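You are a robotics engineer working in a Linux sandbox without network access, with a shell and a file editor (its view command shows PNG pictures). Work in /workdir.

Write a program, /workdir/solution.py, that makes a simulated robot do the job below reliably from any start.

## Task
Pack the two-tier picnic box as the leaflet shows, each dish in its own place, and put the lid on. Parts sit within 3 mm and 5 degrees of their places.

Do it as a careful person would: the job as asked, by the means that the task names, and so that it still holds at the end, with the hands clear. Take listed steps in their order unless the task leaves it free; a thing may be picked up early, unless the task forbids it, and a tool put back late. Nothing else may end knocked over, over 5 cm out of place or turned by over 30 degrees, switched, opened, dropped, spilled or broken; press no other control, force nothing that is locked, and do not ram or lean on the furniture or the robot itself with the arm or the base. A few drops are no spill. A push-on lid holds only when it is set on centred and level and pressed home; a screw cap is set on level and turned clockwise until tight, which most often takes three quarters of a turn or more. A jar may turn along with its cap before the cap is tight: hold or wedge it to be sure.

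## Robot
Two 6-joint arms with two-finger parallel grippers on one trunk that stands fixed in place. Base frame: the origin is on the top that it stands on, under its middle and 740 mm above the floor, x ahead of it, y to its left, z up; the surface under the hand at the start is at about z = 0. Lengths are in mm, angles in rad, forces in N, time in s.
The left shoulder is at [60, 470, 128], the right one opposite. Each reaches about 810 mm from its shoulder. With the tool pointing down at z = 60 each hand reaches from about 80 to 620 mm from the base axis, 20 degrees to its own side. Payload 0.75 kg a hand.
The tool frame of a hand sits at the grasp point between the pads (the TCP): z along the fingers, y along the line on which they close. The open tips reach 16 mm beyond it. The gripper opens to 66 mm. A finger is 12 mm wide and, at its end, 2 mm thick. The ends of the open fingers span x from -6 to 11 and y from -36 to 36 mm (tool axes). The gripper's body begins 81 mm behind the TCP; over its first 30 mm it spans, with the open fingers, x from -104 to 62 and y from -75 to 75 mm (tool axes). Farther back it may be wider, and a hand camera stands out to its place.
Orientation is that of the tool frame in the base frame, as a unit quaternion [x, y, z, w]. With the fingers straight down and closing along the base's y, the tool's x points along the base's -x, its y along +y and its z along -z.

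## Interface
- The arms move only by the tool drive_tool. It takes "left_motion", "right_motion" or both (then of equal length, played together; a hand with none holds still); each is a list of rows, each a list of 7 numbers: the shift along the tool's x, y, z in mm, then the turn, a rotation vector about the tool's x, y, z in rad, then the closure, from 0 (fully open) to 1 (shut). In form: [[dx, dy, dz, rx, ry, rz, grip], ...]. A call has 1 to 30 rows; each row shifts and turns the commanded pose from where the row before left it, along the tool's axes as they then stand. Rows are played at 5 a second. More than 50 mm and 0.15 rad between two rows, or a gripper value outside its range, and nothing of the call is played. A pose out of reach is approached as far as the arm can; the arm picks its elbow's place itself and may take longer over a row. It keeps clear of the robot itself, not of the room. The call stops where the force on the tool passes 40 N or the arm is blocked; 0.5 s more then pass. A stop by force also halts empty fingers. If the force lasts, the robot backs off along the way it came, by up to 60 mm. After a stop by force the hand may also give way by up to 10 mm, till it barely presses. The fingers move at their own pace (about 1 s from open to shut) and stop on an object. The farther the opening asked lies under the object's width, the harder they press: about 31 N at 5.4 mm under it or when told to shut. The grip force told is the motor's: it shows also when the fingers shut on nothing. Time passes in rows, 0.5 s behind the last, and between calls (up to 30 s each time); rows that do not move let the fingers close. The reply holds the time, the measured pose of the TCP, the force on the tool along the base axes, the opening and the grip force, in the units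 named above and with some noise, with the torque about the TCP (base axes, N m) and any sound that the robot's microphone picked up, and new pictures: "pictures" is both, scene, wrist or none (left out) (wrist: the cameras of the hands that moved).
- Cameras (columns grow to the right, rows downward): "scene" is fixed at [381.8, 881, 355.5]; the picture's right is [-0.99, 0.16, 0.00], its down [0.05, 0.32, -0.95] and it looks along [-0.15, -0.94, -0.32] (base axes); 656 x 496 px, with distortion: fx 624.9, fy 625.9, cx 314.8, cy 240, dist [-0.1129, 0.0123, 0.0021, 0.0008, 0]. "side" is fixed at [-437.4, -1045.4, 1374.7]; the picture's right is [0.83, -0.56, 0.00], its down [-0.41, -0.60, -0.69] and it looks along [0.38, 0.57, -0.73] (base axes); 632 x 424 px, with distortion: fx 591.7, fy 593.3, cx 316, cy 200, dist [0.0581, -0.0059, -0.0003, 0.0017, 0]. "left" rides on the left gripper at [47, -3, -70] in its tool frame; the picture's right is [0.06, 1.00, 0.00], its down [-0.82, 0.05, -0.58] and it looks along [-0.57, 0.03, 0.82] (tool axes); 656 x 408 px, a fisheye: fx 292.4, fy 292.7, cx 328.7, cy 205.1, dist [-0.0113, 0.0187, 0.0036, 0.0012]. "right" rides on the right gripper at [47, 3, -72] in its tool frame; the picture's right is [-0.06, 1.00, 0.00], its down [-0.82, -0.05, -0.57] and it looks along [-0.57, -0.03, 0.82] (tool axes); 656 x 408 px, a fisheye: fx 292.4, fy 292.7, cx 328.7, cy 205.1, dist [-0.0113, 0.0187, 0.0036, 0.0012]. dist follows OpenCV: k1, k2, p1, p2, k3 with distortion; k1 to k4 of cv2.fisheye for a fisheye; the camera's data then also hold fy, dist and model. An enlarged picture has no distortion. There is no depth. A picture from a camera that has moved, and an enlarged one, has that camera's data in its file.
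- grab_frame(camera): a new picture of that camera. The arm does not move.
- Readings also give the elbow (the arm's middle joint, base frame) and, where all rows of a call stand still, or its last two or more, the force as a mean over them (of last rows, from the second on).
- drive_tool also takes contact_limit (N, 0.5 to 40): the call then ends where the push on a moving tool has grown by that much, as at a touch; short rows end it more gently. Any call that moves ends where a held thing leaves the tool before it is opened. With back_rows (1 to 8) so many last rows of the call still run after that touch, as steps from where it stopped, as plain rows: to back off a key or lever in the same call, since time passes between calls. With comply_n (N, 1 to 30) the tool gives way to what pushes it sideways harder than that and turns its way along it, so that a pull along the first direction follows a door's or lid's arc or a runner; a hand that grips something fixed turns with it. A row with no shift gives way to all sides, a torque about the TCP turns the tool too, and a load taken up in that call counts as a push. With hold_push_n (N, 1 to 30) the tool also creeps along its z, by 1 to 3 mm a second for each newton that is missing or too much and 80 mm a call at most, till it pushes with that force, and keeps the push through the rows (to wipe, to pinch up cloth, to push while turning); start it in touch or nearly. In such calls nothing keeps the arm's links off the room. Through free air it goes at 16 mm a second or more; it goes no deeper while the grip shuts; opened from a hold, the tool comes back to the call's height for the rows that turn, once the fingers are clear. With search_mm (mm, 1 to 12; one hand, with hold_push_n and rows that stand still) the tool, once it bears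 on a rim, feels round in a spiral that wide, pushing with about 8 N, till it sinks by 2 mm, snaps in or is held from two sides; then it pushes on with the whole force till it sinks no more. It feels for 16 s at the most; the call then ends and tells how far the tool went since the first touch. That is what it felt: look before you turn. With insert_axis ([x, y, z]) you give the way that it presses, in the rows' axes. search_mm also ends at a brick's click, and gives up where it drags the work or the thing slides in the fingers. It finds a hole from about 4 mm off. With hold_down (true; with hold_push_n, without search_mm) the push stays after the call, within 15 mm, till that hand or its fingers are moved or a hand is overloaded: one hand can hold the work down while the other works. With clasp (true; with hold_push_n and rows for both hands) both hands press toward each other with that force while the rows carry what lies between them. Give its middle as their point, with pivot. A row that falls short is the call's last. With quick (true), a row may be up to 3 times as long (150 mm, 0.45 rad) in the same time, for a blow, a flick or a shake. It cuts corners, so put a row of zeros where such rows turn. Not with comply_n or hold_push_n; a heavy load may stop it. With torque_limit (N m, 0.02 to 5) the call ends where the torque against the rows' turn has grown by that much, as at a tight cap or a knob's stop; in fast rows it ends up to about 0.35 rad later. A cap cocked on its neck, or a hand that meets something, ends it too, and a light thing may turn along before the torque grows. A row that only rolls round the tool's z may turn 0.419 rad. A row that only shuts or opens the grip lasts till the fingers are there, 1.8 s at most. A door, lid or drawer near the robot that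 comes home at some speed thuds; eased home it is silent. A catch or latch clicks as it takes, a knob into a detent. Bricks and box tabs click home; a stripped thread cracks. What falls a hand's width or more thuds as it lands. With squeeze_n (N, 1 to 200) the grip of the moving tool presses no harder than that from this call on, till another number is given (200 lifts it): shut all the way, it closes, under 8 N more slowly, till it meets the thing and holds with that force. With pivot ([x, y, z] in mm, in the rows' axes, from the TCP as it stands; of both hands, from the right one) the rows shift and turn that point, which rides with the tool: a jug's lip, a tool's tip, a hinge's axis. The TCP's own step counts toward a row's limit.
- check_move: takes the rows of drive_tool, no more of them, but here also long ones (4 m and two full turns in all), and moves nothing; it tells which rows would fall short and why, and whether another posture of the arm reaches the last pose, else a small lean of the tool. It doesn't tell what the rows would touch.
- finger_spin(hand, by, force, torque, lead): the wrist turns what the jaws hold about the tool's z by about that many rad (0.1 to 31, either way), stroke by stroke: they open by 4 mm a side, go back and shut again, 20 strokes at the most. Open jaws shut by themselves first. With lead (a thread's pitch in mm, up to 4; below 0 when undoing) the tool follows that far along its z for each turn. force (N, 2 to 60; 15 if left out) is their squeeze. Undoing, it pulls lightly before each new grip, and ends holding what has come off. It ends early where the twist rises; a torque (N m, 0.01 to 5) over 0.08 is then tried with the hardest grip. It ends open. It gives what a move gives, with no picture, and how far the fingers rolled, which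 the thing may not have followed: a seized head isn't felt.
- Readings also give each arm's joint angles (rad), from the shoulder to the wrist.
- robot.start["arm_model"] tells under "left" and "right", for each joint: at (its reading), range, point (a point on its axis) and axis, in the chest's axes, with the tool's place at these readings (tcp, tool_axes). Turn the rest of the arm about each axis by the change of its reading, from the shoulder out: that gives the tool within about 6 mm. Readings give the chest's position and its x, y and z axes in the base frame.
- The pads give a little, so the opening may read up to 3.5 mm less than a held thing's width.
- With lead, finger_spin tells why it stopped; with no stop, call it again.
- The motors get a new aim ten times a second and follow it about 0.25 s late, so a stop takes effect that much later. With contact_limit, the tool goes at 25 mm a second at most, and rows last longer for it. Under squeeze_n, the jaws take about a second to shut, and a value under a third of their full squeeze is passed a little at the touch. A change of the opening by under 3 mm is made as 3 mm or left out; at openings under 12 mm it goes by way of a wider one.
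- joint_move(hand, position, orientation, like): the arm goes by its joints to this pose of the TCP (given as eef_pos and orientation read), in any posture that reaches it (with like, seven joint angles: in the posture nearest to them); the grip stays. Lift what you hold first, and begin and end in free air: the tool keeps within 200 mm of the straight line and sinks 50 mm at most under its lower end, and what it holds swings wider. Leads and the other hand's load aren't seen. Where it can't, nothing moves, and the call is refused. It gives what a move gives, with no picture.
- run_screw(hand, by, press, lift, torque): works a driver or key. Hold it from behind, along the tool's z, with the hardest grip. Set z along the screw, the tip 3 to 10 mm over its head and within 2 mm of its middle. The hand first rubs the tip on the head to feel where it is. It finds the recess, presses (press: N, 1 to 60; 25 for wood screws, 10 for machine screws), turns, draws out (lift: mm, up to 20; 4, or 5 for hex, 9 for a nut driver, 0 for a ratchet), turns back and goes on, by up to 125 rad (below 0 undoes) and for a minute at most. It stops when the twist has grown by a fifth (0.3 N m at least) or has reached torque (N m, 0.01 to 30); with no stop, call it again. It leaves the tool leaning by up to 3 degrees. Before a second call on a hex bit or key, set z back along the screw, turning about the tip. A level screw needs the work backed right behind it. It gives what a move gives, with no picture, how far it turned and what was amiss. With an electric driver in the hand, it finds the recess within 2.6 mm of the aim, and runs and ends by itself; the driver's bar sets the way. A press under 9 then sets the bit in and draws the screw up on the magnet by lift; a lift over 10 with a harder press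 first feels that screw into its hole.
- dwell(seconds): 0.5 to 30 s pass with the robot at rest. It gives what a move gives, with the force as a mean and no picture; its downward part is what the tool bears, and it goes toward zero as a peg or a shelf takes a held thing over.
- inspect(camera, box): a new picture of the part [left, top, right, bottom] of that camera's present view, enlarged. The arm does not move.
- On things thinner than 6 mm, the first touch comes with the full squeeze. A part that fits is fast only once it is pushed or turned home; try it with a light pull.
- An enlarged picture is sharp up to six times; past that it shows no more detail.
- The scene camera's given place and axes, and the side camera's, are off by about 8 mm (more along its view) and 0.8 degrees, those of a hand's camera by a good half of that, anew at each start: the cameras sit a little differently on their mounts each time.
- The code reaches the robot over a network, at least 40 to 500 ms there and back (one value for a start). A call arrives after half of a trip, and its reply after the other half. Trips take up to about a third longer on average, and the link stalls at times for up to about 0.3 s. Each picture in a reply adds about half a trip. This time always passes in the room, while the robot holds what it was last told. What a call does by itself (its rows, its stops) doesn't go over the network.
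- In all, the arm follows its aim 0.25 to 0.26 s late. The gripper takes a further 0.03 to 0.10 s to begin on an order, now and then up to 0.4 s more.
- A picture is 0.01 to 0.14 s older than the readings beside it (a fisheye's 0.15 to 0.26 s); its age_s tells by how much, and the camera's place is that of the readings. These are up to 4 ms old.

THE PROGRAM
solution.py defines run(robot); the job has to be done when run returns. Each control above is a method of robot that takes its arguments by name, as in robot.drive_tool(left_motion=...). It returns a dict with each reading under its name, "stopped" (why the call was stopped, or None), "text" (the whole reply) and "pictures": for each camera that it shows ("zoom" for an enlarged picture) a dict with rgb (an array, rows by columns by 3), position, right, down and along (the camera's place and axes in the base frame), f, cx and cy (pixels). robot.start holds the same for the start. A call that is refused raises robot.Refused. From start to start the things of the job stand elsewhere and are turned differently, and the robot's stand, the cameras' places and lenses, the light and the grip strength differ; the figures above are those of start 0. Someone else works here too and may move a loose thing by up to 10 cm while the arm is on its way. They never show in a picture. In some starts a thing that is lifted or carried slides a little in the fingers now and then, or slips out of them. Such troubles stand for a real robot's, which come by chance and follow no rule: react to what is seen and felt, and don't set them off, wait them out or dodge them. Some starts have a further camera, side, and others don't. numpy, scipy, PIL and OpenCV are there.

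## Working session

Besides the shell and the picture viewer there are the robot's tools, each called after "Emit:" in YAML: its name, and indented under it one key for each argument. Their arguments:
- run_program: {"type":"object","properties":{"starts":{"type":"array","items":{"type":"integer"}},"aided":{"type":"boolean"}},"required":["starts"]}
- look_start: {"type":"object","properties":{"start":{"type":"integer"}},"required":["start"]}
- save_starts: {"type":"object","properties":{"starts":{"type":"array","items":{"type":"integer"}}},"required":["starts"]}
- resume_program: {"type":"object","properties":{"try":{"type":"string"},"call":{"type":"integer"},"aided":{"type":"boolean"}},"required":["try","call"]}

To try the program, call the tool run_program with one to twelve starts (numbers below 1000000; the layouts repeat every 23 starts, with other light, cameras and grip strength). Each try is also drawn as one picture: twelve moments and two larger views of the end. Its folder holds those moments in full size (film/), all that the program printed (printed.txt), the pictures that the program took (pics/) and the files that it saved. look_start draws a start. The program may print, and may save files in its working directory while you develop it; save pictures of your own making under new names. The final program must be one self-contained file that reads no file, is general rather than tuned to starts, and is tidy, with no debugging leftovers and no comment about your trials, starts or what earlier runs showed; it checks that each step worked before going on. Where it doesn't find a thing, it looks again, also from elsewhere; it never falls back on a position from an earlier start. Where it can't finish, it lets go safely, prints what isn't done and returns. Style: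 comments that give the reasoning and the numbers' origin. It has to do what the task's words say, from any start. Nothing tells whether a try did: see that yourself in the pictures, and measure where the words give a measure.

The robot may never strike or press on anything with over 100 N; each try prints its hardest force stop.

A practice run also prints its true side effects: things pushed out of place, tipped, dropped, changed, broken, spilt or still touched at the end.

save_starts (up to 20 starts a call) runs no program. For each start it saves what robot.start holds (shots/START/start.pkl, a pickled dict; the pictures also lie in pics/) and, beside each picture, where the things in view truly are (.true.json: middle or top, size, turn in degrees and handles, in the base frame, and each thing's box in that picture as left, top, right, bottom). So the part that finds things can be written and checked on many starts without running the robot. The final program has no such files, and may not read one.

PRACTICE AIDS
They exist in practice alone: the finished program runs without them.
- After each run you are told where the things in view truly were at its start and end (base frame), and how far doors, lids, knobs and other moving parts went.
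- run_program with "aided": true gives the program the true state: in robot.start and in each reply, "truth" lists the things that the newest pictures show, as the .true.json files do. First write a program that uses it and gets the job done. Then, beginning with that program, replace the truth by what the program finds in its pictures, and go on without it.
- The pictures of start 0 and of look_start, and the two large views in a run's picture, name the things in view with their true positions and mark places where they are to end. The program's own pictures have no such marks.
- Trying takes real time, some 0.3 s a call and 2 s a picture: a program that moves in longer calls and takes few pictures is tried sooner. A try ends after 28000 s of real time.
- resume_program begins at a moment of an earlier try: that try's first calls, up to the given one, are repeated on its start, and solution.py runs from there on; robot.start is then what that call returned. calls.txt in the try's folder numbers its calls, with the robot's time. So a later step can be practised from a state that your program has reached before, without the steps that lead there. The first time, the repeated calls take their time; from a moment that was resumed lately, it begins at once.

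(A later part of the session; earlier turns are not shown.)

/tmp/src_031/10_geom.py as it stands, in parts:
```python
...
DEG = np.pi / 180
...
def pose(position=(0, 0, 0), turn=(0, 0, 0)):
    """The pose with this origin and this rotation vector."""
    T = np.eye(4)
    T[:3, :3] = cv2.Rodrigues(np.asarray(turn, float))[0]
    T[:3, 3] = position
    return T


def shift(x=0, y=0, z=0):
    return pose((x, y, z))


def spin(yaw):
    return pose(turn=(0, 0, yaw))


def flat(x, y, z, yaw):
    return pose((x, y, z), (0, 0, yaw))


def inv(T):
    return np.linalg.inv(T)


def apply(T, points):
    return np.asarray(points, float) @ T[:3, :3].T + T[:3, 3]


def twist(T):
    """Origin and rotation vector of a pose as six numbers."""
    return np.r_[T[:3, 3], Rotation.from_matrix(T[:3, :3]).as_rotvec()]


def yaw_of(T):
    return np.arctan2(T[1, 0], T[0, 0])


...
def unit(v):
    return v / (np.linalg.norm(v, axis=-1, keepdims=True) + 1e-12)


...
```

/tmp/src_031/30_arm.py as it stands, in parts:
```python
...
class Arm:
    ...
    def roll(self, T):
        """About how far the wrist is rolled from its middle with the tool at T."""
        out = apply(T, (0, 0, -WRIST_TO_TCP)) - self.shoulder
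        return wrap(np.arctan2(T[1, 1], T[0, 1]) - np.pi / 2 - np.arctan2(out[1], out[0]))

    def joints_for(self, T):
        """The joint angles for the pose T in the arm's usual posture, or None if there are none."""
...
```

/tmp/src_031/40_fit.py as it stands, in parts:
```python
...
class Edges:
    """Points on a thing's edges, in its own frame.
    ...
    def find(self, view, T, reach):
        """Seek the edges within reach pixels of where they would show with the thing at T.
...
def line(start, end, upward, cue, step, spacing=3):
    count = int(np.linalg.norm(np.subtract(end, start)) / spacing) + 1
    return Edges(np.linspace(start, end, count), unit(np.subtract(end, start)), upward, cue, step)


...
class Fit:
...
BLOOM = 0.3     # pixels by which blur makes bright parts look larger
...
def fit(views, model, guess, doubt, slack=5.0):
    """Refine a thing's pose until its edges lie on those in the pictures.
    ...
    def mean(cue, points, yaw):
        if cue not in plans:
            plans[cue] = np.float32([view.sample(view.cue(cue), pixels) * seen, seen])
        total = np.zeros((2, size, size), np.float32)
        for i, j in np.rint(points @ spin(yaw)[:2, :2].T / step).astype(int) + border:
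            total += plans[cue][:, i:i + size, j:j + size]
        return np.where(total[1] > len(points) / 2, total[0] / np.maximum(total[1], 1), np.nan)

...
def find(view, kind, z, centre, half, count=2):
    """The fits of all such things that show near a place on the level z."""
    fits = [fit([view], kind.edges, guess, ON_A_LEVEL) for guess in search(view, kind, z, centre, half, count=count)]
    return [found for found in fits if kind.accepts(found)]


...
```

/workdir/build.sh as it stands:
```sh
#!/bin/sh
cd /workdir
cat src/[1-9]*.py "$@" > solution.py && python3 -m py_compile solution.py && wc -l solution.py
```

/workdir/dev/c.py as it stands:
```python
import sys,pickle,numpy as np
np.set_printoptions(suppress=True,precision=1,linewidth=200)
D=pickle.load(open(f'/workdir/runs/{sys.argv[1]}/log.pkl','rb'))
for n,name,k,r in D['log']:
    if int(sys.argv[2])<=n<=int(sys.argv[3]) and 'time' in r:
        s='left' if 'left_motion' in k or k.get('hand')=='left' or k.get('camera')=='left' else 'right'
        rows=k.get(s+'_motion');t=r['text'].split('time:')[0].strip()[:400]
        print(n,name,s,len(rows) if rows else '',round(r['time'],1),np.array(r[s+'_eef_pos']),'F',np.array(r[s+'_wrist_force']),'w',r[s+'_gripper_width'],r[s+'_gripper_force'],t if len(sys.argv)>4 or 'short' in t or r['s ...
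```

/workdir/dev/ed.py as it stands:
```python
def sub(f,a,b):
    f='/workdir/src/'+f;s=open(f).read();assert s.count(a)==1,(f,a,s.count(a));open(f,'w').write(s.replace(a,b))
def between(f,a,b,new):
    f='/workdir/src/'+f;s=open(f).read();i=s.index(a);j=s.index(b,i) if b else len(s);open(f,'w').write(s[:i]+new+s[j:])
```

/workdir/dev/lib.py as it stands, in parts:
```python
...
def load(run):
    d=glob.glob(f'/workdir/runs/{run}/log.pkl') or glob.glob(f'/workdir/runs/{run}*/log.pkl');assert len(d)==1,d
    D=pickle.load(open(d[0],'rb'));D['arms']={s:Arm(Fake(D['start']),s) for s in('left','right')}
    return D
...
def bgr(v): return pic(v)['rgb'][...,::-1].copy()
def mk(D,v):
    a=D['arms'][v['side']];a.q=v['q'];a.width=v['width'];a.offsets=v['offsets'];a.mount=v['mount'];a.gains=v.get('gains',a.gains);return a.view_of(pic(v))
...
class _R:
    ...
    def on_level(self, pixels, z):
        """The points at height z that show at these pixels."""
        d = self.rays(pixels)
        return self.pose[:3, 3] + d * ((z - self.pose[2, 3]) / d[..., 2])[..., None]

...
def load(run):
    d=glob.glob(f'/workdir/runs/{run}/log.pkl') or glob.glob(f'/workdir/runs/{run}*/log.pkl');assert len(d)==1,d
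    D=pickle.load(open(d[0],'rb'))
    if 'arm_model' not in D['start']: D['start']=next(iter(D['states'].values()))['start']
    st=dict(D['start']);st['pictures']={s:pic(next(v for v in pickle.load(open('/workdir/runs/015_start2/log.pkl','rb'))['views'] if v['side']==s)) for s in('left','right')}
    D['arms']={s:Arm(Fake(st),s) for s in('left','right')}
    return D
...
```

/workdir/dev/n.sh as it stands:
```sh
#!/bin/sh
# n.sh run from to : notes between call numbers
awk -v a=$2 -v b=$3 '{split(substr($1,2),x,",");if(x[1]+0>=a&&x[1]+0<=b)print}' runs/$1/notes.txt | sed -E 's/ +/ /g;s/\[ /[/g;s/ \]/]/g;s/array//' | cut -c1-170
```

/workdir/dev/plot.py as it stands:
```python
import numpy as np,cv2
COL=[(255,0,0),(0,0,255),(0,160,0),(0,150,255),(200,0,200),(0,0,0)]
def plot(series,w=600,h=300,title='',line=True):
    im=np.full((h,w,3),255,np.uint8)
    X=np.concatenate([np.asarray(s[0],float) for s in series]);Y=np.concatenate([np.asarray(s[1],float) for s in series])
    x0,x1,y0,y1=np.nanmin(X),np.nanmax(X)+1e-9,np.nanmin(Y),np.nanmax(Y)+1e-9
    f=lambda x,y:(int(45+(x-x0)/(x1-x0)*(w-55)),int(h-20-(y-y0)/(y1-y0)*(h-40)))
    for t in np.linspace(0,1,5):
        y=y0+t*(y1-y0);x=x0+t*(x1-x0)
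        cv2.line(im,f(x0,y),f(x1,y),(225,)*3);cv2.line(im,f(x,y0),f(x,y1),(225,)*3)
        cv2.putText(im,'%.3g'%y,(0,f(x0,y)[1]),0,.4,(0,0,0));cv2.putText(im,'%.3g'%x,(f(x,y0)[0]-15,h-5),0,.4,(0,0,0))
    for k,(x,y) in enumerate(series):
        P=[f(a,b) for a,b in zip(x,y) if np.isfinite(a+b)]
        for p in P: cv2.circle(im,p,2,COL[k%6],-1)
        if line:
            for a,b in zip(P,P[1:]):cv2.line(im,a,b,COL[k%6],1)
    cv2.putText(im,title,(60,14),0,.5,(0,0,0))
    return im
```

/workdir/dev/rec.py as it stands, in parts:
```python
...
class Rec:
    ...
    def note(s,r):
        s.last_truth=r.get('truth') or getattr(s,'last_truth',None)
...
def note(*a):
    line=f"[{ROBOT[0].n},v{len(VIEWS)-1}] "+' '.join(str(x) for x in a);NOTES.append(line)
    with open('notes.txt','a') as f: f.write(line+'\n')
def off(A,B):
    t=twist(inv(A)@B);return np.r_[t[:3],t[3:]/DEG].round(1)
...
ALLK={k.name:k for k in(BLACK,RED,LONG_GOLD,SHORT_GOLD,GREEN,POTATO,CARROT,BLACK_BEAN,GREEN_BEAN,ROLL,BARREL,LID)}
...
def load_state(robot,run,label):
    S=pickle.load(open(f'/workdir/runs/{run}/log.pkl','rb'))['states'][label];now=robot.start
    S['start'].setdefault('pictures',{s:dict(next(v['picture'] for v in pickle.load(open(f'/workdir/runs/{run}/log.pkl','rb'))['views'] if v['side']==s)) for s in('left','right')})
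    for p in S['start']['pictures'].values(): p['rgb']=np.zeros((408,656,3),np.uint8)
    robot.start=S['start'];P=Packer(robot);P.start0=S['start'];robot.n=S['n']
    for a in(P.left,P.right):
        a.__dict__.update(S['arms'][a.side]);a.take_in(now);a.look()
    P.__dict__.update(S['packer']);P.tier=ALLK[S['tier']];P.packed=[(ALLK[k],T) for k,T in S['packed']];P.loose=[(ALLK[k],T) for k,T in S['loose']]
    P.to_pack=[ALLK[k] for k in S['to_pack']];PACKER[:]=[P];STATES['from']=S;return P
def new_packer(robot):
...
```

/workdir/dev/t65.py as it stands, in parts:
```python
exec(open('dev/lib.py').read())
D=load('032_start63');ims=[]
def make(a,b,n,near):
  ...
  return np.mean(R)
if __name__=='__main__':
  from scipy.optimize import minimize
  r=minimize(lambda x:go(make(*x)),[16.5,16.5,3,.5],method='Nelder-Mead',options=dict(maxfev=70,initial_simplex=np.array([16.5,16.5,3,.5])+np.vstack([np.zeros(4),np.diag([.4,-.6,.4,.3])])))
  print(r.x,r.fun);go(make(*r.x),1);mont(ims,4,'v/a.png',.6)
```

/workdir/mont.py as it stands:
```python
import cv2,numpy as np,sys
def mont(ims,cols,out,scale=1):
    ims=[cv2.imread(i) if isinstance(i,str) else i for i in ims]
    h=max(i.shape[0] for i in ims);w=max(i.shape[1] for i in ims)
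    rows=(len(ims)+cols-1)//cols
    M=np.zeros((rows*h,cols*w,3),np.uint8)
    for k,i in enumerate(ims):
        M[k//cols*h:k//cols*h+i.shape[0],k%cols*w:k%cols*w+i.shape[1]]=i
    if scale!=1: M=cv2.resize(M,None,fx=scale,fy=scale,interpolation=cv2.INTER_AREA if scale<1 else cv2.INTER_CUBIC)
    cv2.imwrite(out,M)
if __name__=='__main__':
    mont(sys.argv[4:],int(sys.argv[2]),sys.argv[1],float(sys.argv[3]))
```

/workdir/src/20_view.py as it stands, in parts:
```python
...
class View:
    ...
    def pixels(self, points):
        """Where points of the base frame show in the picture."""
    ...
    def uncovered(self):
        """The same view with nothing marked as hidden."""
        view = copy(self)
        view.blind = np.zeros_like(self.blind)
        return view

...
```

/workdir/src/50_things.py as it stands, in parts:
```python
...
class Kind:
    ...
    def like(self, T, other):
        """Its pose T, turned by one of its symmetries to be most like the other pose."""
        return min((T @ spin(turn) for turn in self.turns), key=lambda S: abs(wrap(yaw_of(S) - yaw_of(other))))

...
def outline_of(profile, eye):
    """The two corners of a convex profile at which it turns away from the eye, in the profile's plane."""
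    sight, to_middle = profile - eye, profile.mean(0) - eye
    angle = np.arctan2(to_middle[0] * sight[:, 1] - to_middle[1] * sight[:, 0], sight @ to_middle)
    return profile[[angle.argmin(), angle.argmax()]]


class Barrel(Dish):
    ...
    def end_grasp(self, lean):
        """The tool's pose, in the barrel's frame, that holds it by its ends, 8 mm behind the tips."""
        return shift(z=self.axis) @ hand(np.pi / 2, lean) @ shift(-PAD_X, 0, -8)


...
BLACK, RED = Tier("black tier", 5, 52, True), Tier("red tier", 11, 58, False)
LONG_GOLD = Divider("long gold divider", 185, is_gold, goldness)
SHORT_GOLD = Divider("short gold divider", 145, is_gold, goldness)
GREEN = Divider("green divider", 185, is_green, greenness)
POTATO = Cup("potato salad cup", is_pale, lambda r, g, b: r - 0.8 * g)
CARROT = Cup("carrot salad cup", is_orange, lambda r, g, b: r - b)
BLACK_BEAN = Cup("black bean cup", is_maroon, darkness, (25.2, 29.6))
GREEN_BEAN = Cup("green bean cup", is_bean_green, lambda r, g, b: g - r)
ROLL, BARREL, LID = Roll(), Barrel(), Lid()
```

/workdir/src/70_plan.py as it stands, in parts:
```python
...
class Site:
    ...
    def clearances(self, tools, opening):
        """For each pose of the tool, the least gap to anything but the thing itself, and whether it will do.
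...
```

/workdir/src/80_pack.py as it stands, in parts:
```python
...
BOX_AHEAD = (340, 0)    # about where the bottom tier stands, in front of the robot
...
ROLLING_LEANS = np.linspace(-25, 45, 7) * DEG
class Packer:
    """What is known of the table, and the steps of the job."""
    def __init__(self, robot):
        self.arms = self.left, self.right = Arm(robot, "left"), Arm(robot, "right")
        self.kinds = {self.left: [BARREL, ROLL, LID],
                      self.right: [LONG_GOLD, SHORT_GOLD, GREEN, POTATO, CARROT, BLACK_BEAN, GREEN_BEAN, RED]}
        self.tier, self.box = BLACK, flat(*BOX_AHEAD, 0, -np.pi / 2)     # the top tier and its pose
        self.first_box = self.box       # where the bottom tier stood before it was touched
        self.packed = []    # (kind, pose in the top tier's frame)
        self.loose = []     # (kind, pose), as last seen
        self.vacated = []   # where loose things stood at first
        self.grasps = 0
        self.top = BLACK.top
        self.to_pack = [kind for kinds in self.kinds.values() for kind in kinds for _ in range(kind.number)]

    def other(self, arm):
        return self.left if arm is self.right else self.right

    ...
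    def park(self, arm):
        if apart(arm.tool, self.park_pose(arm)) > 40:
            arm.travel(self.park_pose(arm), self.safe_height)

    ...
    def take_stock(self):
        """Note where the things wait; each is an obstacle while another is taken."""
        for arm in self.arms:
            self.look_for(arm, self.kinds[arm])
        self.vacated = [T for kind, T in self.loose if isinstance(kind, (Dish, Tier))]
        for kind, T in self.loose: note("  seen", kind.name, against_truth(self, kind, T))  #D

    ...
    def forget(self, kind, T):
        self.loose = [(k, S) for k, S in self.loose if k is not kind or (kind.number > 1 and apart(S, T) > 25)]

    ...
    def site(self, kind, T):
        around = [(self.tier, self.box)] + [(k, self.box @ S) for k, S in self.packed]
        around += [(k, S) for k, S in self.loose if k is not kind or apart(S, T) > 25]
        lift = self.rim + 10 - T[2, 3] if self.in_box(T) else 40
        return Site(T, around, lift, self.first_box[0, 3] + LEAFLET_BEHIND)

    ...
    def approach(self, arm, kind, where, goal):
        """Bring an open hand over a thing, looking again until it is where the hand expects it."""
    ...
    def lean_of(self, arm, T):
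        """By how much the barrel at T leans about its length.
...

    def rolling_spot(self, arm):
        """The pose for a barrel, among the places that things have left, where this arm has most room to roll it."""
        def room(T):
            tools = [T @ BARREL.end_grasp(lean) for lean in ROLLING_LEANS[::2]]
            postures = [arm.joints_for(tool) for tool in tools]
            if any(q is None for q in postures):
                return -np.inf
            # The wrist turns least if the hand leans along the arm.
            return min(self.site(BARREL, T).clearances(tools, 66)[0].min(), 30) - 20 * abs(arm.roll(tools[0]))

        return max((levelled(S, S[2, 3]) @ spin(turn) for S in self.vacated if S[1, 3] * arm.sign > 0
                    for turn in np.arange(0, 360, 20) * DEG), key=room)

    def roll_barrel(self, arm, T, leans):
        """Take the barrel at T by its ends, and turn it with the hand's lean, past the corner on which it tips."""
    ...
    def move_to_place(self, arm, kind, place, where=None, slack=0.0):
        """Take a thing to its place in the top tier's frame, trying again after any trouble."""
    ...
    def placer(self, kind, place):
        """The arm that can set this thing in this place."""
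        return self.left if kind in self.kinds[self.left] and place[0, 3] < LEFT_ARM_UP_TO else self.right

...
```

```bash
cd /workdir && dev/n.sh 033_start63 270 400 | grep -v "box \|at grasp\|width" | head -50; python3 dev/c.py 033_start63 70 81 | tail -5; python3 - <<'EOF'
import pickle
D=pickle.load(open('/workdir/runs/033_start63/log.pkl','rb'))
for x in D['log'][-6:]: print(x[0],x[1],x[3].get('left_joint angles'),x[3].get('left_eef_pos'),x[3].get('left_gripper_width'))
EOF
```

```text
[280,v1] plan rice barrel L 3.5 (0, 0, 14, ([3.4, 30.1])) 5 0
[282,v2] sight 40 0.77 err[2. 0.2 0.6 0.4]
[287,v2] TROUBLE the left arm was stopped: stopped in row 6 (left hand): the held thing left the tool; the commanded pose is now the measured one
[300,v5] plan rice barrel L 3.7 (0, 0, 14, ([3.4, 22.2])) 14 0
[302,v6] sight 40 0.77 err[1.2 0.4 0.6 0.3]
[310,v7] in hand 23 0.44 [-0. -1.4 -0.5 0.4 0.7 -0.1] err[0.1 -1.3 -0.8 0.7] tilt 1
[312,v7] down [0.1 0.3 -0.9 0.2 -0.2 -0.]
[316,v8] sight 42 0.81 err[0.6 0.6 0.8 -0.4]
[316,v8] result [-0.6 1.6 -0.4 -0. 0. -0.3]
[318,v9] lean 67 0.96 [1.1 0.4 -0.4 0.2 -1. 0.4] err[1.7 1. 0.4 -0.1]
[319,v9] plan rice barrel L 0.6 (0, 0, 17, ([14.9, 29.5])) 3 0
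[321,v10] sight 40 0.77 err[2.3 -0. 0.6 0.1]
[328,v11] in hand 23 0.44 [0. -0.2 0.1 -0.1 0.7 0.] err[0.3 -0.2 0.7 0.4] tilt 1
[332,v11] down [-0.1 -0.2 -0.4 -0. -0.1 0.2]
[336,v12] sight 39 0.75 err[-0.4 -0.4 1.1 -0.1]
[336,v12] result [-0.1 -0.4 0.1 -0. 0.1 0.]
[338,v13] lean 65 0.93 [0.9 0.4 -0.2 0. -0.8 0.3] err[0.5 0.1 0.9 0.2]
[338,v13] [337.9 308.8 4. -0. -0. -2.1]
[339,v13] plan rice barrel L 1.1 (0, -5, 17, ([36.9, 42.4])) -2 58
[341,v14] sight 40 0.77 err[1.5 -0.2 0.6 0.1]
[348,v15] in hand 23 0.44 [0. -0. -0.3 0. 0.5 0.] err[1.5 0.5 0.2 -0.4]
[350,v15] down [0.4 -0.1 -0.2 -0.1 -0. 0.]
[354,v16] sight 40 0.77 err[1.5 0.1 0.7 0.3]
[354,v16] result [-0.1 0.1 0.2 0. -0. 0.3]
[357,v16] ends 49.6 [0.4 0.7]
[357,v16] Traceback (most recent call last):
352 drive_tool [0.443, 0.031, 0.0, 2.093, 0.136, 1.038, 1.447] [339.6, 311.5, 70.1] 49.9
353 drive_tool [0.443, 0.031, 0.0, 2.087, 0.136, 1.045, 1.447] [340.6, 311.0, 71.6] 66.1
354 grab_frame None None None
355 drive_tool [0.515, 0.304, 0.0, 1.747, 0.028, 1.531, 0.005] [342.4, 303.6, 77.5] 66.1
356 drive_tool [0.511, 0.389, 0.0, 1.805, 0.033, 1.382, 0.007] [343.5, 303.7, 26.8] 66.1
357 drive_tool [0.511, 0.393, 0.0, 1.805, 0.033, 1.382, 0.007] [343.1, 303.7, 26.0] 49.6
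```

```bash
cd /workdir && python3 - <<'EOF'
exec(open('dev/ed.py').read())
between('80_pack.py','        def room(T):','    def roll_barrel','''        def room(T):
            tools = [T @ BARREL.end_grasp(lean) for lean in ROLLING_LEANS[::3]]
            postures = [arm.joints_for(tool) for tool in tools]
            # The wrist has to stay bent: through the straight it would flip round.
            if any(q is None or q[4] < 0.4 for q in postures):
                return -np.inf
            return min(self.site(BARREL, T).clearances(tools, 66)[0].min(), 25) - 10 * np.ptp(postures, 0).max()

        return max((S @ spin(turn) for S in self.vacated if S[1, 3] * arm.sign > 0
                    for turn in np.arange(0, 360, 20) * DEG), key=room)

''')
EOF
cat > dev/t68.py <<'EOF'
exec(open('dev/lib.py').read())
import time
K={k.name:k for k in(BLACK,RED,LONG_GOLD,SHORT_GOLD,GREEN,POTATO,CARROT,BLACK_BEAN,GREEN_BEAN,ROLL,BARREL,LID)}
for run in sorted(glob.glob('runs/029_*/log.pkl')+glob.glob('runs/031_*/log.pkl')):
    run=run.split('/')[1];D=load(run)
    if 'ready' not in D['states']: continue
    S=D['states']['ready'];P=Packer.__new__(Packer);P.first_box=S['packer']['box'];P.box=shift(z=46)@P.first_box;P.tier=RED;P.packed=[];L=[(K[k],T) for k,T in S['loose']]
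    P.loose=[e for e in L if e[0] is LID];P.vacated=[T for k,T in L if isinstance(k,(Dish,Tier))];out=run
    for arm in D['arms'].values():
        t=time.time();T=P.rolling_spot(arm);tools=[T@BARREL.end_grasp(l) for l in ROLLING_LEANS];Q=np.array([arm.joints_for(t) for t in tools])
        out+=f" | {T[:2,3].round()} {yaw_of(T)/DEG+90:.0f} gap {P.site(BARREL,T).clearances(tools,66)[0].min():.0f} ptp {np.ptp(Q,0).max():.2f} q4 {Q[:,4].min():.2f} t {time.time()-t:.0f}"
    print(out)
EOF
python3 dev/t68.py
```

```text
029_start15 | [428. 343.] 210 gap 31 ptp 1.05 q4 0.70 t 1 | [ 151. -162.] -70 gap 44 ptp 1.11 q4 0.52 t 1
029_start16 | [405. 352.] 210 gap 40 ptp 1.06 q4 0.68 t 1 | [ 194. -243.] -90 gap 34 ptp 1.14 q4 0.47 t 1
029_start17 | [415. 342.] 210 gap 30 ptp 1.06 q4 0.69 t 1 | [ 106. -190.] 230 gap 35 ptp 1.12 q4 0.47 t 0
029_start18 | [414. 384.] 210 gap 57 ptp 1.07 q4 0.62 t 1 | [ 349. -284.] 252 gap 31 ptp 1.10 q4 0.56 t 1
029_start19 | [387. 417.] 130 gap 38 ptp 1.08 q4 0.58 t 1 | [ 108. -157.] 230 gap 37 ptp 1.18 q4 0.47 t 1
029_start20 | [339. 219.] 187 gap 27 ptp 1.06 q4 0.68 t 1 | [ 148. -159.] -70 gap 40 ptp 1.12 q4 0.52 t 1
029_start22 | [399. 385.] 210 gap 57 ptp 1.05 q4 0.62 t 1 | [  85. -160.] 230 gap 32 ptp 1.11 q4 0.51 t 0
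029_start23 | [411. 386.] 210 gap 63 ptp 1.06 q4 0.62 t 1 | [ 359. -282.] 253 gap 29 ptp 1.11 q4 0.57 t 0
031_start46 | [410. 385.] 210 gap 64 ptp 1.06 q4 0.62 t 1 | [ 358. -281.] 253 gap 30 ptp 1.10 q4 0.57 t 0
031_start48 | [429. 337.] 210 gap 25 ptp 1.06 q4 0.71 t 1 | [ 126. -199.] -70 gap 45 ptp 1.15 q4 0.50 t 0
031_start49 | [407. 363.] 210 gap 51 ptp 1.05 q4 0.66 t 1 | [  98. -197.] 230 gap 40 ptp 1.13 q4 0.48 t 0
031_start50 | [328. 213.] 184 gap 27 ptp 1.05 q4 0.67 t 1 | [  91. -173.] 230 gap 43 ptp 1.11 q4 0.50 t 1
031_start51 | [392. 345.] 110 gap 38 ptp 1.08 q4 0.68 t 1 | [ 132. -159.] -70 gap 28 ptp 1.16 q4 0.49 t 0
031_start52 | [390. 322.] 210 gap 28 ptp 1.10 q4 0.73 t 1 | [  90. -208.] 230 gap 37 ptp 1.18 q4 0.50 t 1
031_start53 | [405. 384.] 210 gap 64 ptp 1.05 q4 0.62 t 1 | [ 112. -223.] -70 gap 27 ptp 1.18 q4 0.49 t 1
031_start54 | [382. 354.] 210 gap 49 ptp 1.13 q4 0.67 t 1 | [ 368. -270.] 258 gap 24 ptp 1.05 q4 0.63 t 1
031_start63 | [416. 342.] 210 gap 30 ptp 1.06 q4 0.70 t 1 | [ 106. -191.] 230 gap 36 ptp 1.12 q4 0.47 t 1
```

```bash
cd /workdir && python3 - <<'EOF'
exec(open('dev/ed.py').read())
f='80_pack.py'
sub(f,'''        self.vacated = []   # where loose things stood at first
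''','''        self.stock = []     # the same, as first seen
''')
sub(f,'''        self.vacated = [T for kind, T in self.loose if isinstance(kind, (Dish, Tier))]
''','''        self.stock = list(self.loose)
''')
between(f,'    def rolling_spot','        def room(T)','''    def rolling_spot(self, arm):
        """A barrel's pose on the emptied tray, or where the red tier stood, in which this arm can roll it."""
''')
between(f,'        return max((S @ spin(turn)','    def roll_barrel','''        vacated = [T[:3, 3] for kind, T in self.stock if kind in (BARREL, ROLL, RED) and kind in self.kinds[arm]]
        middle = np.mean(vacated, 0) if vacated else (BOX_AHEAD[0], arm.sign * 280, 0)
        return max((flat(*middle, turn) for turn in np.arange(0, 360, 10) * DEG), key=room)

''')
EOF
cat >> dev/rec.py <<'EOF'
EOF
python3 - <<'EOF'
s=open('/workdir/dev/rec.py').read()
s=s.replace("    P.to_pack=[ALLK[k] for k in S['to_pack']];","    A=pickle.load(open(f'/workdir/runs/{run}/log.pkl','rb'))['states'];P.stock=[(ALLK[k],T) for k,T in A.get('ready',S)['loose']];STATES['ready']=A.get('ready',S)\n    P.to_pack=[ALLK[k] for k in S['to_pack']];")
open('/workdir/dev/rec.py','w').write(s)
EOF
sed -i "s/P.vacated=\[T for k,T in L if isinstance(k,(Dish,Tier))\]/P.stock=L;P.kinds={D['arms']['left']:[BARREL,ROLL],D['arms']['right']:[RED]}/" dev/t68.py; python3 dev/t68.py
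cat > dev/e31.py <<'EOF'
def body(robot):
    run='031_start63' if robot.start['time']==T63 else '031_start50'
    P=load_state(robot,run,'sushi roll 0');x=58 if '63' in run else -58
    place=[S for k,S in P.packed if k is BARREL and abs(S[0,3]-x)<1][0];a=P.placer(BARREL,place)
    P.packed=[e for e in P.packed if e[1] is not place];P.park(P.other(a))
    w=P.move_to_place(a,BARREL,place,P.box@place,5);note('lean',P.lean_of(a,w)/DEG)
    spot=P.rolling_spot(a);note(twist(spot))
    for d in (1,1,1,1,-1,-1,-1,-1):
        w=P.move_to_place(a,BARREL,inv(P.box)@spot,w,8);P.forget(BARREL,w)
        T=BARREL.like(w,spot);P.roll_barrel(a,T,ROLLING_LEANS[::d])
        _,plan=P.approach(a,BARREL,T,spot);w=plan.start;P.forget(BARREL,w)
        l=P.lean_of(a,w);note('rolled',d,'lean about spot x',(l@spot[:3,0]/DEG).round(1),off(T,BARREL.like(w,T)))
EOF
python3 - <<'EOF'
import pickle
D=pickle.load(open('/workdir/runs/031_start63/log.pkl','rb'));print(D['log'][497][0],D['log'][497][1],D['log'][496][3].get('time'),D['log'][497][3].keys())
EOF
```

```text
029_start15 | [392. 315.] 100 gap 27 ptp 1.10 q4 0.74 t 0 | [ 353. -244.] 150 gap 34 ptp 1.18 q4 0.84 t 0
029_start16 | [372. 319.] 200 gap 29 ptp 1.08 q4 0.64 t 0 | [ 342. -269.] 270 gap 26 ptp 1.17 q4 0.71 t 0
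029_start17 | [382. 309.] 200 gap 25 ptp 1.05 q4 0.65 t 0 | [ 378. -283.] 260 gap 29 ptp 1.08 q4 0.67 t 0
029_start18 | [370. 294.] 200 gap 33 ptp 1.08 q4 0.68 t 0 | [ 349. -284.] 260 gap 30 ptp 1.12 q4 0.64 t 0
029_start19 | [358. 320.] 110 gap 45 ptp 1.09 q4 0.61 t 0 | [ 337. -236.] 160 gap 27 ptp 1.15 q4 0.77 t 0
029_start20 | [366. 302.] 110 gap 41 ptp 1.08 q4 0.59 t 0 | [ 364. -236.] -40 gap 27 ptp 1.36 q4 0.91 t 0
029_start22 | [380. 285.] 100 gap 32 ptp 1.07 q4 0.69 t 0 | [ 358. -268.] 160 gap 27 ptp 1.13 q4 0.71 t 0
029_start23 | [369. 294.] 200 gap 38 ptp 1.09 q4 0.68 t 0 | [ 359. -282.] 260 gap 29 ptp 1.10 q4 0.65 t 0
031_start46 | [368. 293.] 200 gap 38 ptp 1.09 q4 0.68 t 0 | [ 358. -281.] 260 gap 29 ptp 1.10 q4 0.65 t 0
031_start48 | [395. 304.] 90 gap 27 ptp 1.14 q4 0.83 t 0 | [ 378. -249.] -40 gap 33 ptp 1.37 q4 0.91 t 0
031_start49 | [378. 266.] 100 gap 25 ptp 1.04 q4 0.67 t 0 | [ 378. -240.] -30 gap 21 ptp 1.43 q4 0.85 t 0
031_start50 | [358. 295.] 190 gap 27 ptp 1.09 q4 0.58 t 0 | [ 348. -276.] 260 gap 25 ptp 1.10 q4 0.63 t 0
031_start51 | [355. 318.] 110 gap 44 ptp 1.09 q4 0.60 t 0 | [ 346. -257.] 160 gap 25 ptp 1.16 q4 0.73 t 0
031_start52 | [362. 286.] 100 gap 35 ptp 1.08 q4 0.67 t 0 | [ 387. -227.] -40 gap 16 ptp 1.31 q4 0.95 t 0
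031_start53 | [369. 289.] 100 gap 35 ptp 1.08 q4 0.68 t 0 | [ 361. -254.] 150 gap 31 ptp 1.17 q4 0.83 t 0
031_start54 | [349. 259.] 200 gap 26 ptp 1.13 q4 0.74 t 0 | [ 368. -270.] 270 gap 26 ptp 1.12 q4 0.74 t 0
031_start63 | [383. 309.] 100 gap 27 ptp 1.10 q4 0.72 t 0 | [ 378. -284.] 260 gap 29 ptp 1.08 q4 0.67 t 0
498 grab_frame 961.8 dict_keys(['stopped', 'text', 'taken', 'truth'])
```

```bash
cd /workdir && sed -i "s/robot.start\['time'\]==T63/abs(robot.start['time']-961.8)<3/" dev/e31.py && ./build.sh dev/rec.py dev/e31.py; sed -n 511,513p runs/031_start50/calls.txt
```

```text
1845 solution.py
511 1080.8 s drive_tool
512 1083.0 s drive_tool
513 1083.5 s grab_frame
```

Emit:
resume_program:
  try: "031_start63"
  call: 497
  aided: true

```text
start 63: the program ran to its end; ended at 1492 s after 261 calls; force stops 0; side effects: none; picture: runs/034_start63/film.png
truly, at the start (base frame, mm): red tier middle [380.0, -281.0, 29.0], turned -99.0 degrees; black lid middle [166.0, 269.0, 21.0], turned -107.0 degrees; long gold divider middle [135.0, -39.0, 25.0], turned -96.0 degrees; short gold divider middle [175.0, -44.0, 25.0], turned -96.0 degrees; green divider middle [95.0, -35.0, 25.0], turned -96.0 degrees; black bean cup middle [200.0, -160.0, 17.0], turned 90.0 degrees; green bean cup middle [193.0, -314.0, 17.0], turned 84.0 degrees; potato salad cup middle [110.0, -191.0, 17.0], turned 93.0 degrees; carrot salad cup middle [237.0, -413.0, 17.0], turned 119.0 degrees; rice barrel middle [340.0, 234.0, 19.0], turned -85.0 degrees; rice barrel middle [339.0, 309.0, 19.0], turned -92.0 degrees; rice barrel middle [337.0, 384.0, 19.0], turned -87.0 degrees; sushi roll middle [420.0, 215.0, 18.0], turned 91.0 degrees; sushi roll middle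 [419.0, 279.0, 18.0], turned 161.0 degrees; sushi roll middle [417.0, 343.0, 18.0], turned -129.0 degrees; sushi roll middle [416.0, 407.0, 18.0], turned -59.0 degrees
truly, at the end (base frame, mm): red tier middle [339.0, 1.0, 75.0], turned -90.0 degrees; black lid middle [166.0, 269.0, 21.0], turned -107.0 degrees; green divider middle [339.0, 1.0, 76.0], turned -90.0 degrees; rice barrel middle [370.0, -292.0, 15.0], turned -107.0 degrees; rice barrel middle [302.0, 1.0, 72.0], turned -90.0 degrees; rice barrel middle [302.0, 60.0, 72.0], turned -90.0 degrees; sushi roll middle [378.0, -65.0, 71.0], turned -156.0 degrees; sushi roll middle [376.0, -20.0, 71.0], turned 168.0 degrees; sushi roll middle [378.0, 23.0, 71.0], turned -166.0 degrees; sushi roll middle [377.0, 67.0, 71.0], turned -135.0 degrees; black tier middle [340.0, 1.0, 26.0], turned -90.0 degrees; divider rack middle [135.0, -39.0, 8.0], turned -96.0 degrees; steel rice tray middle [376.0, 310.0, 6.0], turned -89.0 degrees; picnic box leaflet middle [589.0, 0.0, 133.0], turned -90.0 degrees
```

```bash
cd /workdir && dev/n.sh 034_start63 0 1400 | grep -v "box \|at grasp\|width\|down\|in hand\|result\|sight" | head -70
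```

```text
[502,v1] plan rice barrel R 8.9 (0, 0, 14, ([3.4, 3.4])) 0 0
[506,v3] lean 63 0.88 [1.5 -3.1 -1.5 -9.2 0.1 -1.6] err[3.2 -3. -0.7 23.2] tilt 83
[506,v3] lean [-9.2 -0.3 0.]
[506,v3] [378.2 -283.7 -0.7 0. 0. 3.]
[507,v3] plan rice barrel R 8.3 (0, -5, 14, ([23.1, 2.2])) 2 -10
[533,v6] ends 49.9 [2.5 1.3]
[539,v6] plan rice barrel R 0.4 (0, 0, 17, ([25.9, 26.5])) -10 -10
[542,v7] plan rice barrel R 0.5 (0, 0, 17, ([25.9, 23.4])) -13 -10
[546,v9] lean 68 0.94 [1. -0.1 0.3 0.7 -1.1 0.6] err[3.1 0.4 0.2 0.5]
[546,v9] rolled 1 lean about spot x -0.7 [-2.1 -8.5 0.3 -0. -0. -3.3]
[547,v9] plan rice barrel R 0.5 (0, 0, 17, ([25.9, 23.5])) -13 -10
[567,v12] ends 49.9 [1.8 0.5]
[573,v12] plan rice barrel R 0.4 (0, 0, 17, ([25.9, 26.5])) -10 -10
[576,v13] plan rice barrel R 0.4 (0, 0, 17, ([25.9, 28.1])) -9 -10
[580,v15] lean 62 0.86 [-3. 1. 7.5 5.8 -4.8 1.] err[-1.8 2.6 6.2 71.4] tilt 87
[580,v15] rolled 1 lean about spot x -5.8 [3.2 -7.6 -0.2 0. 0. 0.9]
[581,v15] plan rice barrel R 0.4 (0, 0, 17, ([25.9, 28.2])) -9 -10
[586,v16] ends 50.8 [1.2 0.4]
[592,v16] plan rice barrel R 0.4 (0, 0, 17, ([25.9, 28.1])) -9 -10
[595,v17] plan rice barrel R 0.4 (0, 0, 17, ([25.9, 25.])) -4 -10
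[599,v19] lean 74 1.0 [2.3 2.7 -1.7 12. 0.9 1.8] err[5.1 3.4 -2.3 1.6] tilt 169
[599,v19] rolled 1 lean about spot x -11.9 [-2.7 -7.2 -0.2 -0. -0. 5.3]
[600,v19] plan rice barrel R 0.4 (0, 0, 17, ([25.9, 25.5])) -4 -10
[621,v22] ends 49.6 [1. 1.9]
[627,v22] plan rice barrel R 0.4 (0, 0, 17, ([25.9, 26.7])) -9 -10
[630,v23] plan rice barrel R 0.5 (0, 0, 17, ([25.9, 19.7])) -11 -10
[634,v25] lean 67 0.93 [3.2 -3.4 -1.9 -9.5 -0.5 -1.7] err[6.4 -3.1 -2.5 22.7] tilt 83
[634,v25] rolled 1 lean about spot x 9.5 [-4.8 -16.9 -0.3 0. 0. -1.6]
[635,v25] plan rice barrel R 0.5 (0, 0, 17, ([25.9, 19.8])) -11 -10
[653,v28] ends 49.9 [0.9 1.]
[659,v28] plan rice barrel R 0.5 (0, 0, 17, ([25.9, 26.3])) -10 -10
[662,v29] plan rice barrel R 0.5 (0, 0, 17, ([25.9, 23.8])) -8 -10
[666,v31] lean 66 0.92 [3.2 -3.9 -1.9 -9.5 -0.4 -1.7] err[6.1 -3.1 -2.6 21.9] tilt 83
[666,v31] rolled -1 lean about spot x 9.5 [-0.2 -14.2 -0.3 -0. 0. 2.4]
[667,v31] plan rice barrel R 0.5 (0, 0, 17, ([25.9, 24.])) -8 -10
[688,v34] ends 50.8 [0.2 0.2]
[694,v34] plan rice barrel R 0.5 (0, 0, 17, ([25.9, 25.])) -10 -10
[697,v35] plan rice barrel R 0.4 (0, 0, 17, ([25.9, 27.5])) -7 -10
[701,v37] lean 72 1.0 [2.1 3. -1.9 11.9 0.9 1.3] err[5.8 3.3 -2.4 1.1] tilt 169
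[701,v37] rolled -1 lean about spot x -11.9 [-0.6 15.7 -0. -0. -0. 1.4]
[702,v37] plan rice barrel R 0.4 (0, 0, 17, ([25.9, 32.2])) -9 -10
[717,v39] unsettled [0.7, 1.1]
[726,v40] ends 50.5 [0.1 0.7]
[732,v40] plan rice barrel R 0.5 (0, 0, 17, ([25.9, 26.6])) -11 -10
[735,v41] plan rice barrel R 0.4 (0, 0, 17, ([25.9, 33.7])) -9 -10
[739,v43] lean 62 0.86 [-2.2 1.5 7.4 6. -4.8 1.3] err[-1. 2.6 5.8 72.2] tilt 87
[739,v43] rolled -1 lean about spot x -6.0 [7. 4.2 -0.2 0. 0. 2.1]
[740,v43] plan rice barrel R 0.4 (0, 0, 17, ([25.9, 33.5])) -9 -10
[746,v44] ends 50.5 [1. 0.8]
[752,v44] plan rice barrel R 0.4 (0, 0, 17, ([25.9, 33.5])) -9 -10
[755,v45] plan rice barrel R 0.5 (0, 0, 17, ([25.9, 44.3])) -17 -10
[759,v47] lean 68 0.94 [0.7 -0.4 0.7 0.9 -1.2 0.6] err[3.6 0.4 0.3 0.7]
[759,v47] rolled -1 lean about spot x -0.9 [1.2 4.3 0.3 -0. -0. -8.2]
```

```bash
cd /workdir && cat > dev/t69.py <<'EOF'
exec(open('dev/lib.py').read())
D=load('034_start63');ims=[]
for i in(9,15,19,25,47,43,37,31):
    im=bgr(D['views'][i]);s=420/max(im.shape[:2]);im=cv2.resize(im,None,fx=s,fy=s,interpolation=cv2.INTER_AREA);c=np.zeros((420,420,3),np.uint8);c[:im.shape[0],:im.shape[1]]=im
    ims.append(cv2.putText(c,str(i),(5,20),0,.6,(0,0,255),2))
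mont(ims,4,'v/a.png',1)
EOF
python3 dev/t69.py
```

```text
(no output)
```

View /workdir/v/a.png

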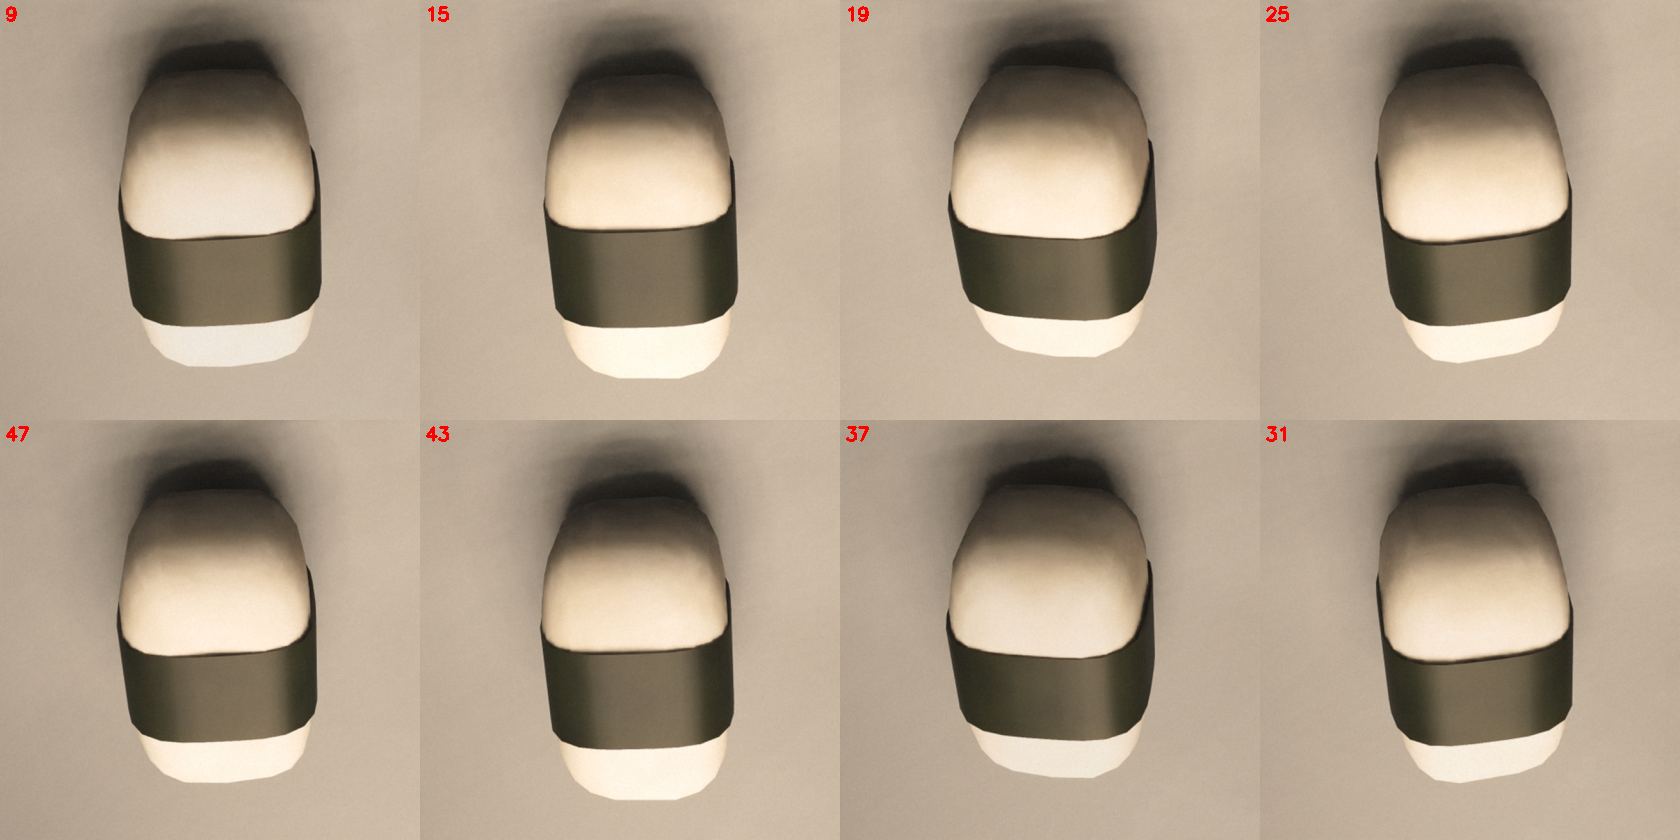

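```bash
cd /workdir && dev/n.sh 034_start63 0 1400 | grep "width\|rolled" | cut -d' ' -f2-4 | tr '\n' ';'; echo; for r in runs/031_start*; do awk '/plan rice/{b=1} /plan (sushi|lid)/{b=0} b&&/width/{printf "%s ",$3} END{print ""}' $r/notes.txt; done
cat > dev/t70.py <<'EOF'
exec(open('dev/lib.py').read())
def make(a,b,n,near,band=9.2,sil=True):
    angle=np.linspace(0,2*np.pi,96,endpoint=False);out=np.stack([np.cos(angle),np.sin(angle)],1)
    base=out/np.sum(np.abs(out)**n,1,keepdims=True)**(1/n)
    def model(eye):
        E=[];tangent=unit(np.roll(base,-1,0)-np.roll(base,1,0))
        for side in(-1,1):
            P=base*((a-near,b-near) if side*eye[0]>0 else (a,b))
            facing=np.sum(unit(eye[1:]-P)*tangent[:,::-1]*(1,-1),1)>.2
            E.append(Edges(np.insert(P[facing],0,side*band,1),np.insert(tangent[facing],0,0,1),(side,0,0),brightness,6))
        if sil:
          for y,z in outline_of(base*(a,b),eye[1:]): E.append(line((-8,y,z),(8,y,z),(0,y,z),brightness,6,1))
        return E
    return model
C=[]
for run in('032_start63','033_start63','034_start63'):
    D=load(run);V=D['views']
    for i,v in enumerate(V):
        if v['picture'].get('model')=='fisheye': continue
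        if run[:3]=='032' and v['tag'].split()[2] not in('0','180'): continue
        w=mk(D,v).uncovered();t=[t for t in v['truth'] or V[i-1]['truth'] if 'barrel' in t['name']]
        c=np.array(w.rgb.shape[1::-1])/2;t=min(t,key=lambda t:np.linalg.norm(w.pixels(t['centre'])-c))
        z={15:0,16:0,19:4,20:4}.get(int(t['centre'][2]),57);p=w.on_level(c,z+16);d=w.pose[:3,2]
        G=flat(*p[:2],z+16,np.arctan2(d[1],d[0]));G=fit([w],make(16.4,16,3.6,.6),G,(20,20,1,.3,.01,.3),slack=6).pose;G[2,3]=z+15.5
        C.append((run[:3],i,t.get('tilt',0),w,G,v))
def res(w,model,G,doubt):
    f=fit([w],model,G,doubt,slack=2.5);e=[]
    for E in model(apply(inv(f.pose),w.pose[:3,3])):
        fo,n,iv,ok=E.find(w,f.pose,6);m=((fo-w.pixels(apply(f.pose,E.points)))*n).sum(1)+BLOOM;e+=list(np.where(ok,np.minimum(np.abs(m),3),1.5))
    return np.mean(e),f
if __name__=='__main__':
  from scipy.optimize import minimize
  U=[c for c in C if c[2]==0];print(len(U))
  x0=np.array([16.5,15.7,3.6,.6,9.2])
  r=minimize(lambda x:np.mean([res(c[3],make(*x),c[4],(20,20,.7,.3,.01,.3))[0] for c in U]),x0,method='Nelder-Mead',options=dict(maxfev=90,initial_simplex=x0+np.vstack([np.zeros(5),np.diag([.3,-.4,.4,.3,.2])])))
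  print(r.x,r.fun);x=r.x;y=x[[1,0,2,3,4]]
  for c in C:
    o=f'{c[0]} {c[1]:2} {c[2]:3}'
    for sil in(True,False):
      for m in(x,y):
        e,f=res(c[3],make(*m,sil=sil),c[4],(20,20,.7,.3,.1,.3));o+=f' | {e:.2f} z{f.pose[2,3]-c[4][2,3]:5.1f} r{np.arcsin(f.pose[2,1])/DEG:5.1f} p{np.arcsin(f.pose[2,0])/DEG:5.1f}'
    print(o)
EOF
python3 dev/t70.py
```

```text
width 30.4 5.1;rolled 1 lean;width 30.2 3.8;rolled 1 lean;rolled 1 lean;width 31.6 3.6;rolled 1 lean;width 30.4 4.5;rolled -1 lean;width 29.9 5.8;rolled -1 lean;width 31.6 3.5;rolled -1 lean;rolled -1 lean;
30.2 29.9 30.4 30.2 30.4 29.9 

30.4 30.0 30.4 30.0 30.4 
30.1 29.7 30.1 30.1 
30.3 30.0 30.3 30.3 30.3 30.9 

29.9 30.1 29.9 29.9 29.9 
29.9 29.9 30.3 30.3 30.3 30.3 
29.9 30.0 30.3 29.9 29.9 29.9 
30.4 30.2 30.4 29.9 29.9 
8
[16.78 16.02  3.54  0.81  9.18] 0.6740433214377913
032  5  83 | 0.70 z -2.0 r -7.1 p -1.3 | 0.53 z  1.0 r -7.1 p -3.1 | 0.79 z -0.9 r -7.2 p -1.9 | 0.76 z  0.8 r -6.7 p -3.0
032  7  83 | 0.81 z -3.0 r -7.3 p  0.4 | 0.50 z  0.6 r -6.8 p -3.3 | 0.79 z -0.4 r -6.5 p -2.0 | 0.63 z  0.3 r -6.1 p -3.0
032 13  83 | 0.68 z -2.4 r  7.3 p  4.6 | 0.47 z  0.4 r  7.1 p  2.4 | 0.82 z -1.0 r  7.1 p  3.6 | 0.66 z  0.5 r  7.0 p  2.4
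032 15  83 | 0.81 z -3.1 r  7.3 p  3.1 | 0.52 z  0.4 r  6.8 p -0.5 | 0.88 z -0.3 r  8.9 p  0.5 | 0.58 z -0.0 r  6.8 p -0.1
032 22   0 | 0.66 z  0.6 r -0.0 p -0.6 | 0.95 z  3.5 r  0.0 p -2.4 | 0.89 z  0.4 r  0.2 p -0.5 | 1.25 z  0.6 r -0.8 p -0.7
032 24   0 | 0.58 z  0.0 r  0.1 p -0.7 | 1.10 z  3.7 r -0.1 p -4.2 | 0.75 z -0.2 r  0.6 p -0.5 | 1.42 z  0.6 r -1.9 p -1.4
032 35   0 | 0.65 z  0.2 r -0.1 p -0.7 | 0.93 z  3.1 r -0.2 p -2.5 | 0.85 z  0.1 r  0.1 p -0.6 | 1.44 z  2.2 r  0.2 p -2.1
032 37   0 | 0.55 z  0.0 r  0.0 p -0.7 | 1.08 z  3.6 r  0.0 p -4.0 | 0.74 z -0.1 r  0.6 p -0.6 | 1.45 z  0.9 r -1.2 p -1.5
033  9   0 | 0.92 z -0.1 r  0.4 p -1.0 | 1.42 z  0.3 r  0.1 p -1.2 | 0.59 z -0.1 r  0.4 p -1.0 | 1.19 z  0.3 r -1.4 p -1.2
033 13   0 | 1.01 z -0.2 r  0.7 p -1.0 | 1.36 z  0.3 r  1.8 p -1.4 | 0.70 z -0.2 r  0.6 p -1.0 | 1.33 z  0.3 r -0.8 p -1.4
034  3  83 | 1.08 z -0.3 r -6.7 p -2.7 | 0.91 z  0.5 r -6.5 p -3.4 | 0.91 z -0.3 r -6.8 p -2.7 | 0.69 z  0.3 r -6.4 p -3.3
034  9   0 | 0.50 z -0.2 r  0.2 p -1.0 | 1.58 z  4.1 r  0.2 p -3.7 | 0.62 z -0.2 r  0.6 p -1.1 | 1.24 z  0.4 r -0.5 p -1.4
034 15  87 | 1.52 z -2.6 r  0.7 p 10.3 | 0.53 z  0.5 r  2.5 p  7.5 | 0.76 z -0.1 r  2.0 p  8.1 | 0.67 z  0.3 r  1.6 p  7.7
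034 19 169 | 0.37 z -0.5 r 10.6 p -4.4 | 1.15 z  3.7 r 10.4 p -6.6 | 0.45 z -0.3 r 10.7 p -4.5 | 0.78 z  0.5 r  9.2 p -5.1
034 25  83 | 1.38 z -3.7 r -7.1 p -0.7 | 0.46 z  0.5 r -6.8 p -3.5 | 0.81 z -0.4 r -7.0 p -2.8 | 0.63 z  0.3 r -6.5 p -3.3
034 31  83 | 1.48 z -3.8 r -6.5 p -0.9 | 0.47 z  0.3 r -6.8 p -3.5 | 0.82 z -0.3 r -6.8 p -2.9 | 0.67 z  0.3 r -6.5 p -3.5
034 37 169 | 0.35 z -0.6 r 10.6 p -4.4 | 1.15 z  3.6 r 10.6 p -6.6 | 0.42 z -0.3 r 10.8 p -4.6 | 0.79 z  0.5 r  9.3 p -5.2
034 43  87 | 1.53 z -2.9 r  2.5 p 10.6 | 0.51 z  0.7 r  2.3 p  7.2 | 0.80 z -0.1 r  2.1 p  8.0 | 0.63 z  0.3 r  1.4 p  7.6
034 47   0 | 0.50 z -0.0 r  0.2 p -1.0 | 1.66 z  4.2 r  0.2 p -3.7 | 0.63 z -0.2 r  0.8 p -0.9 | 1.25 z  0.3 r -0.4 p -1.2
```

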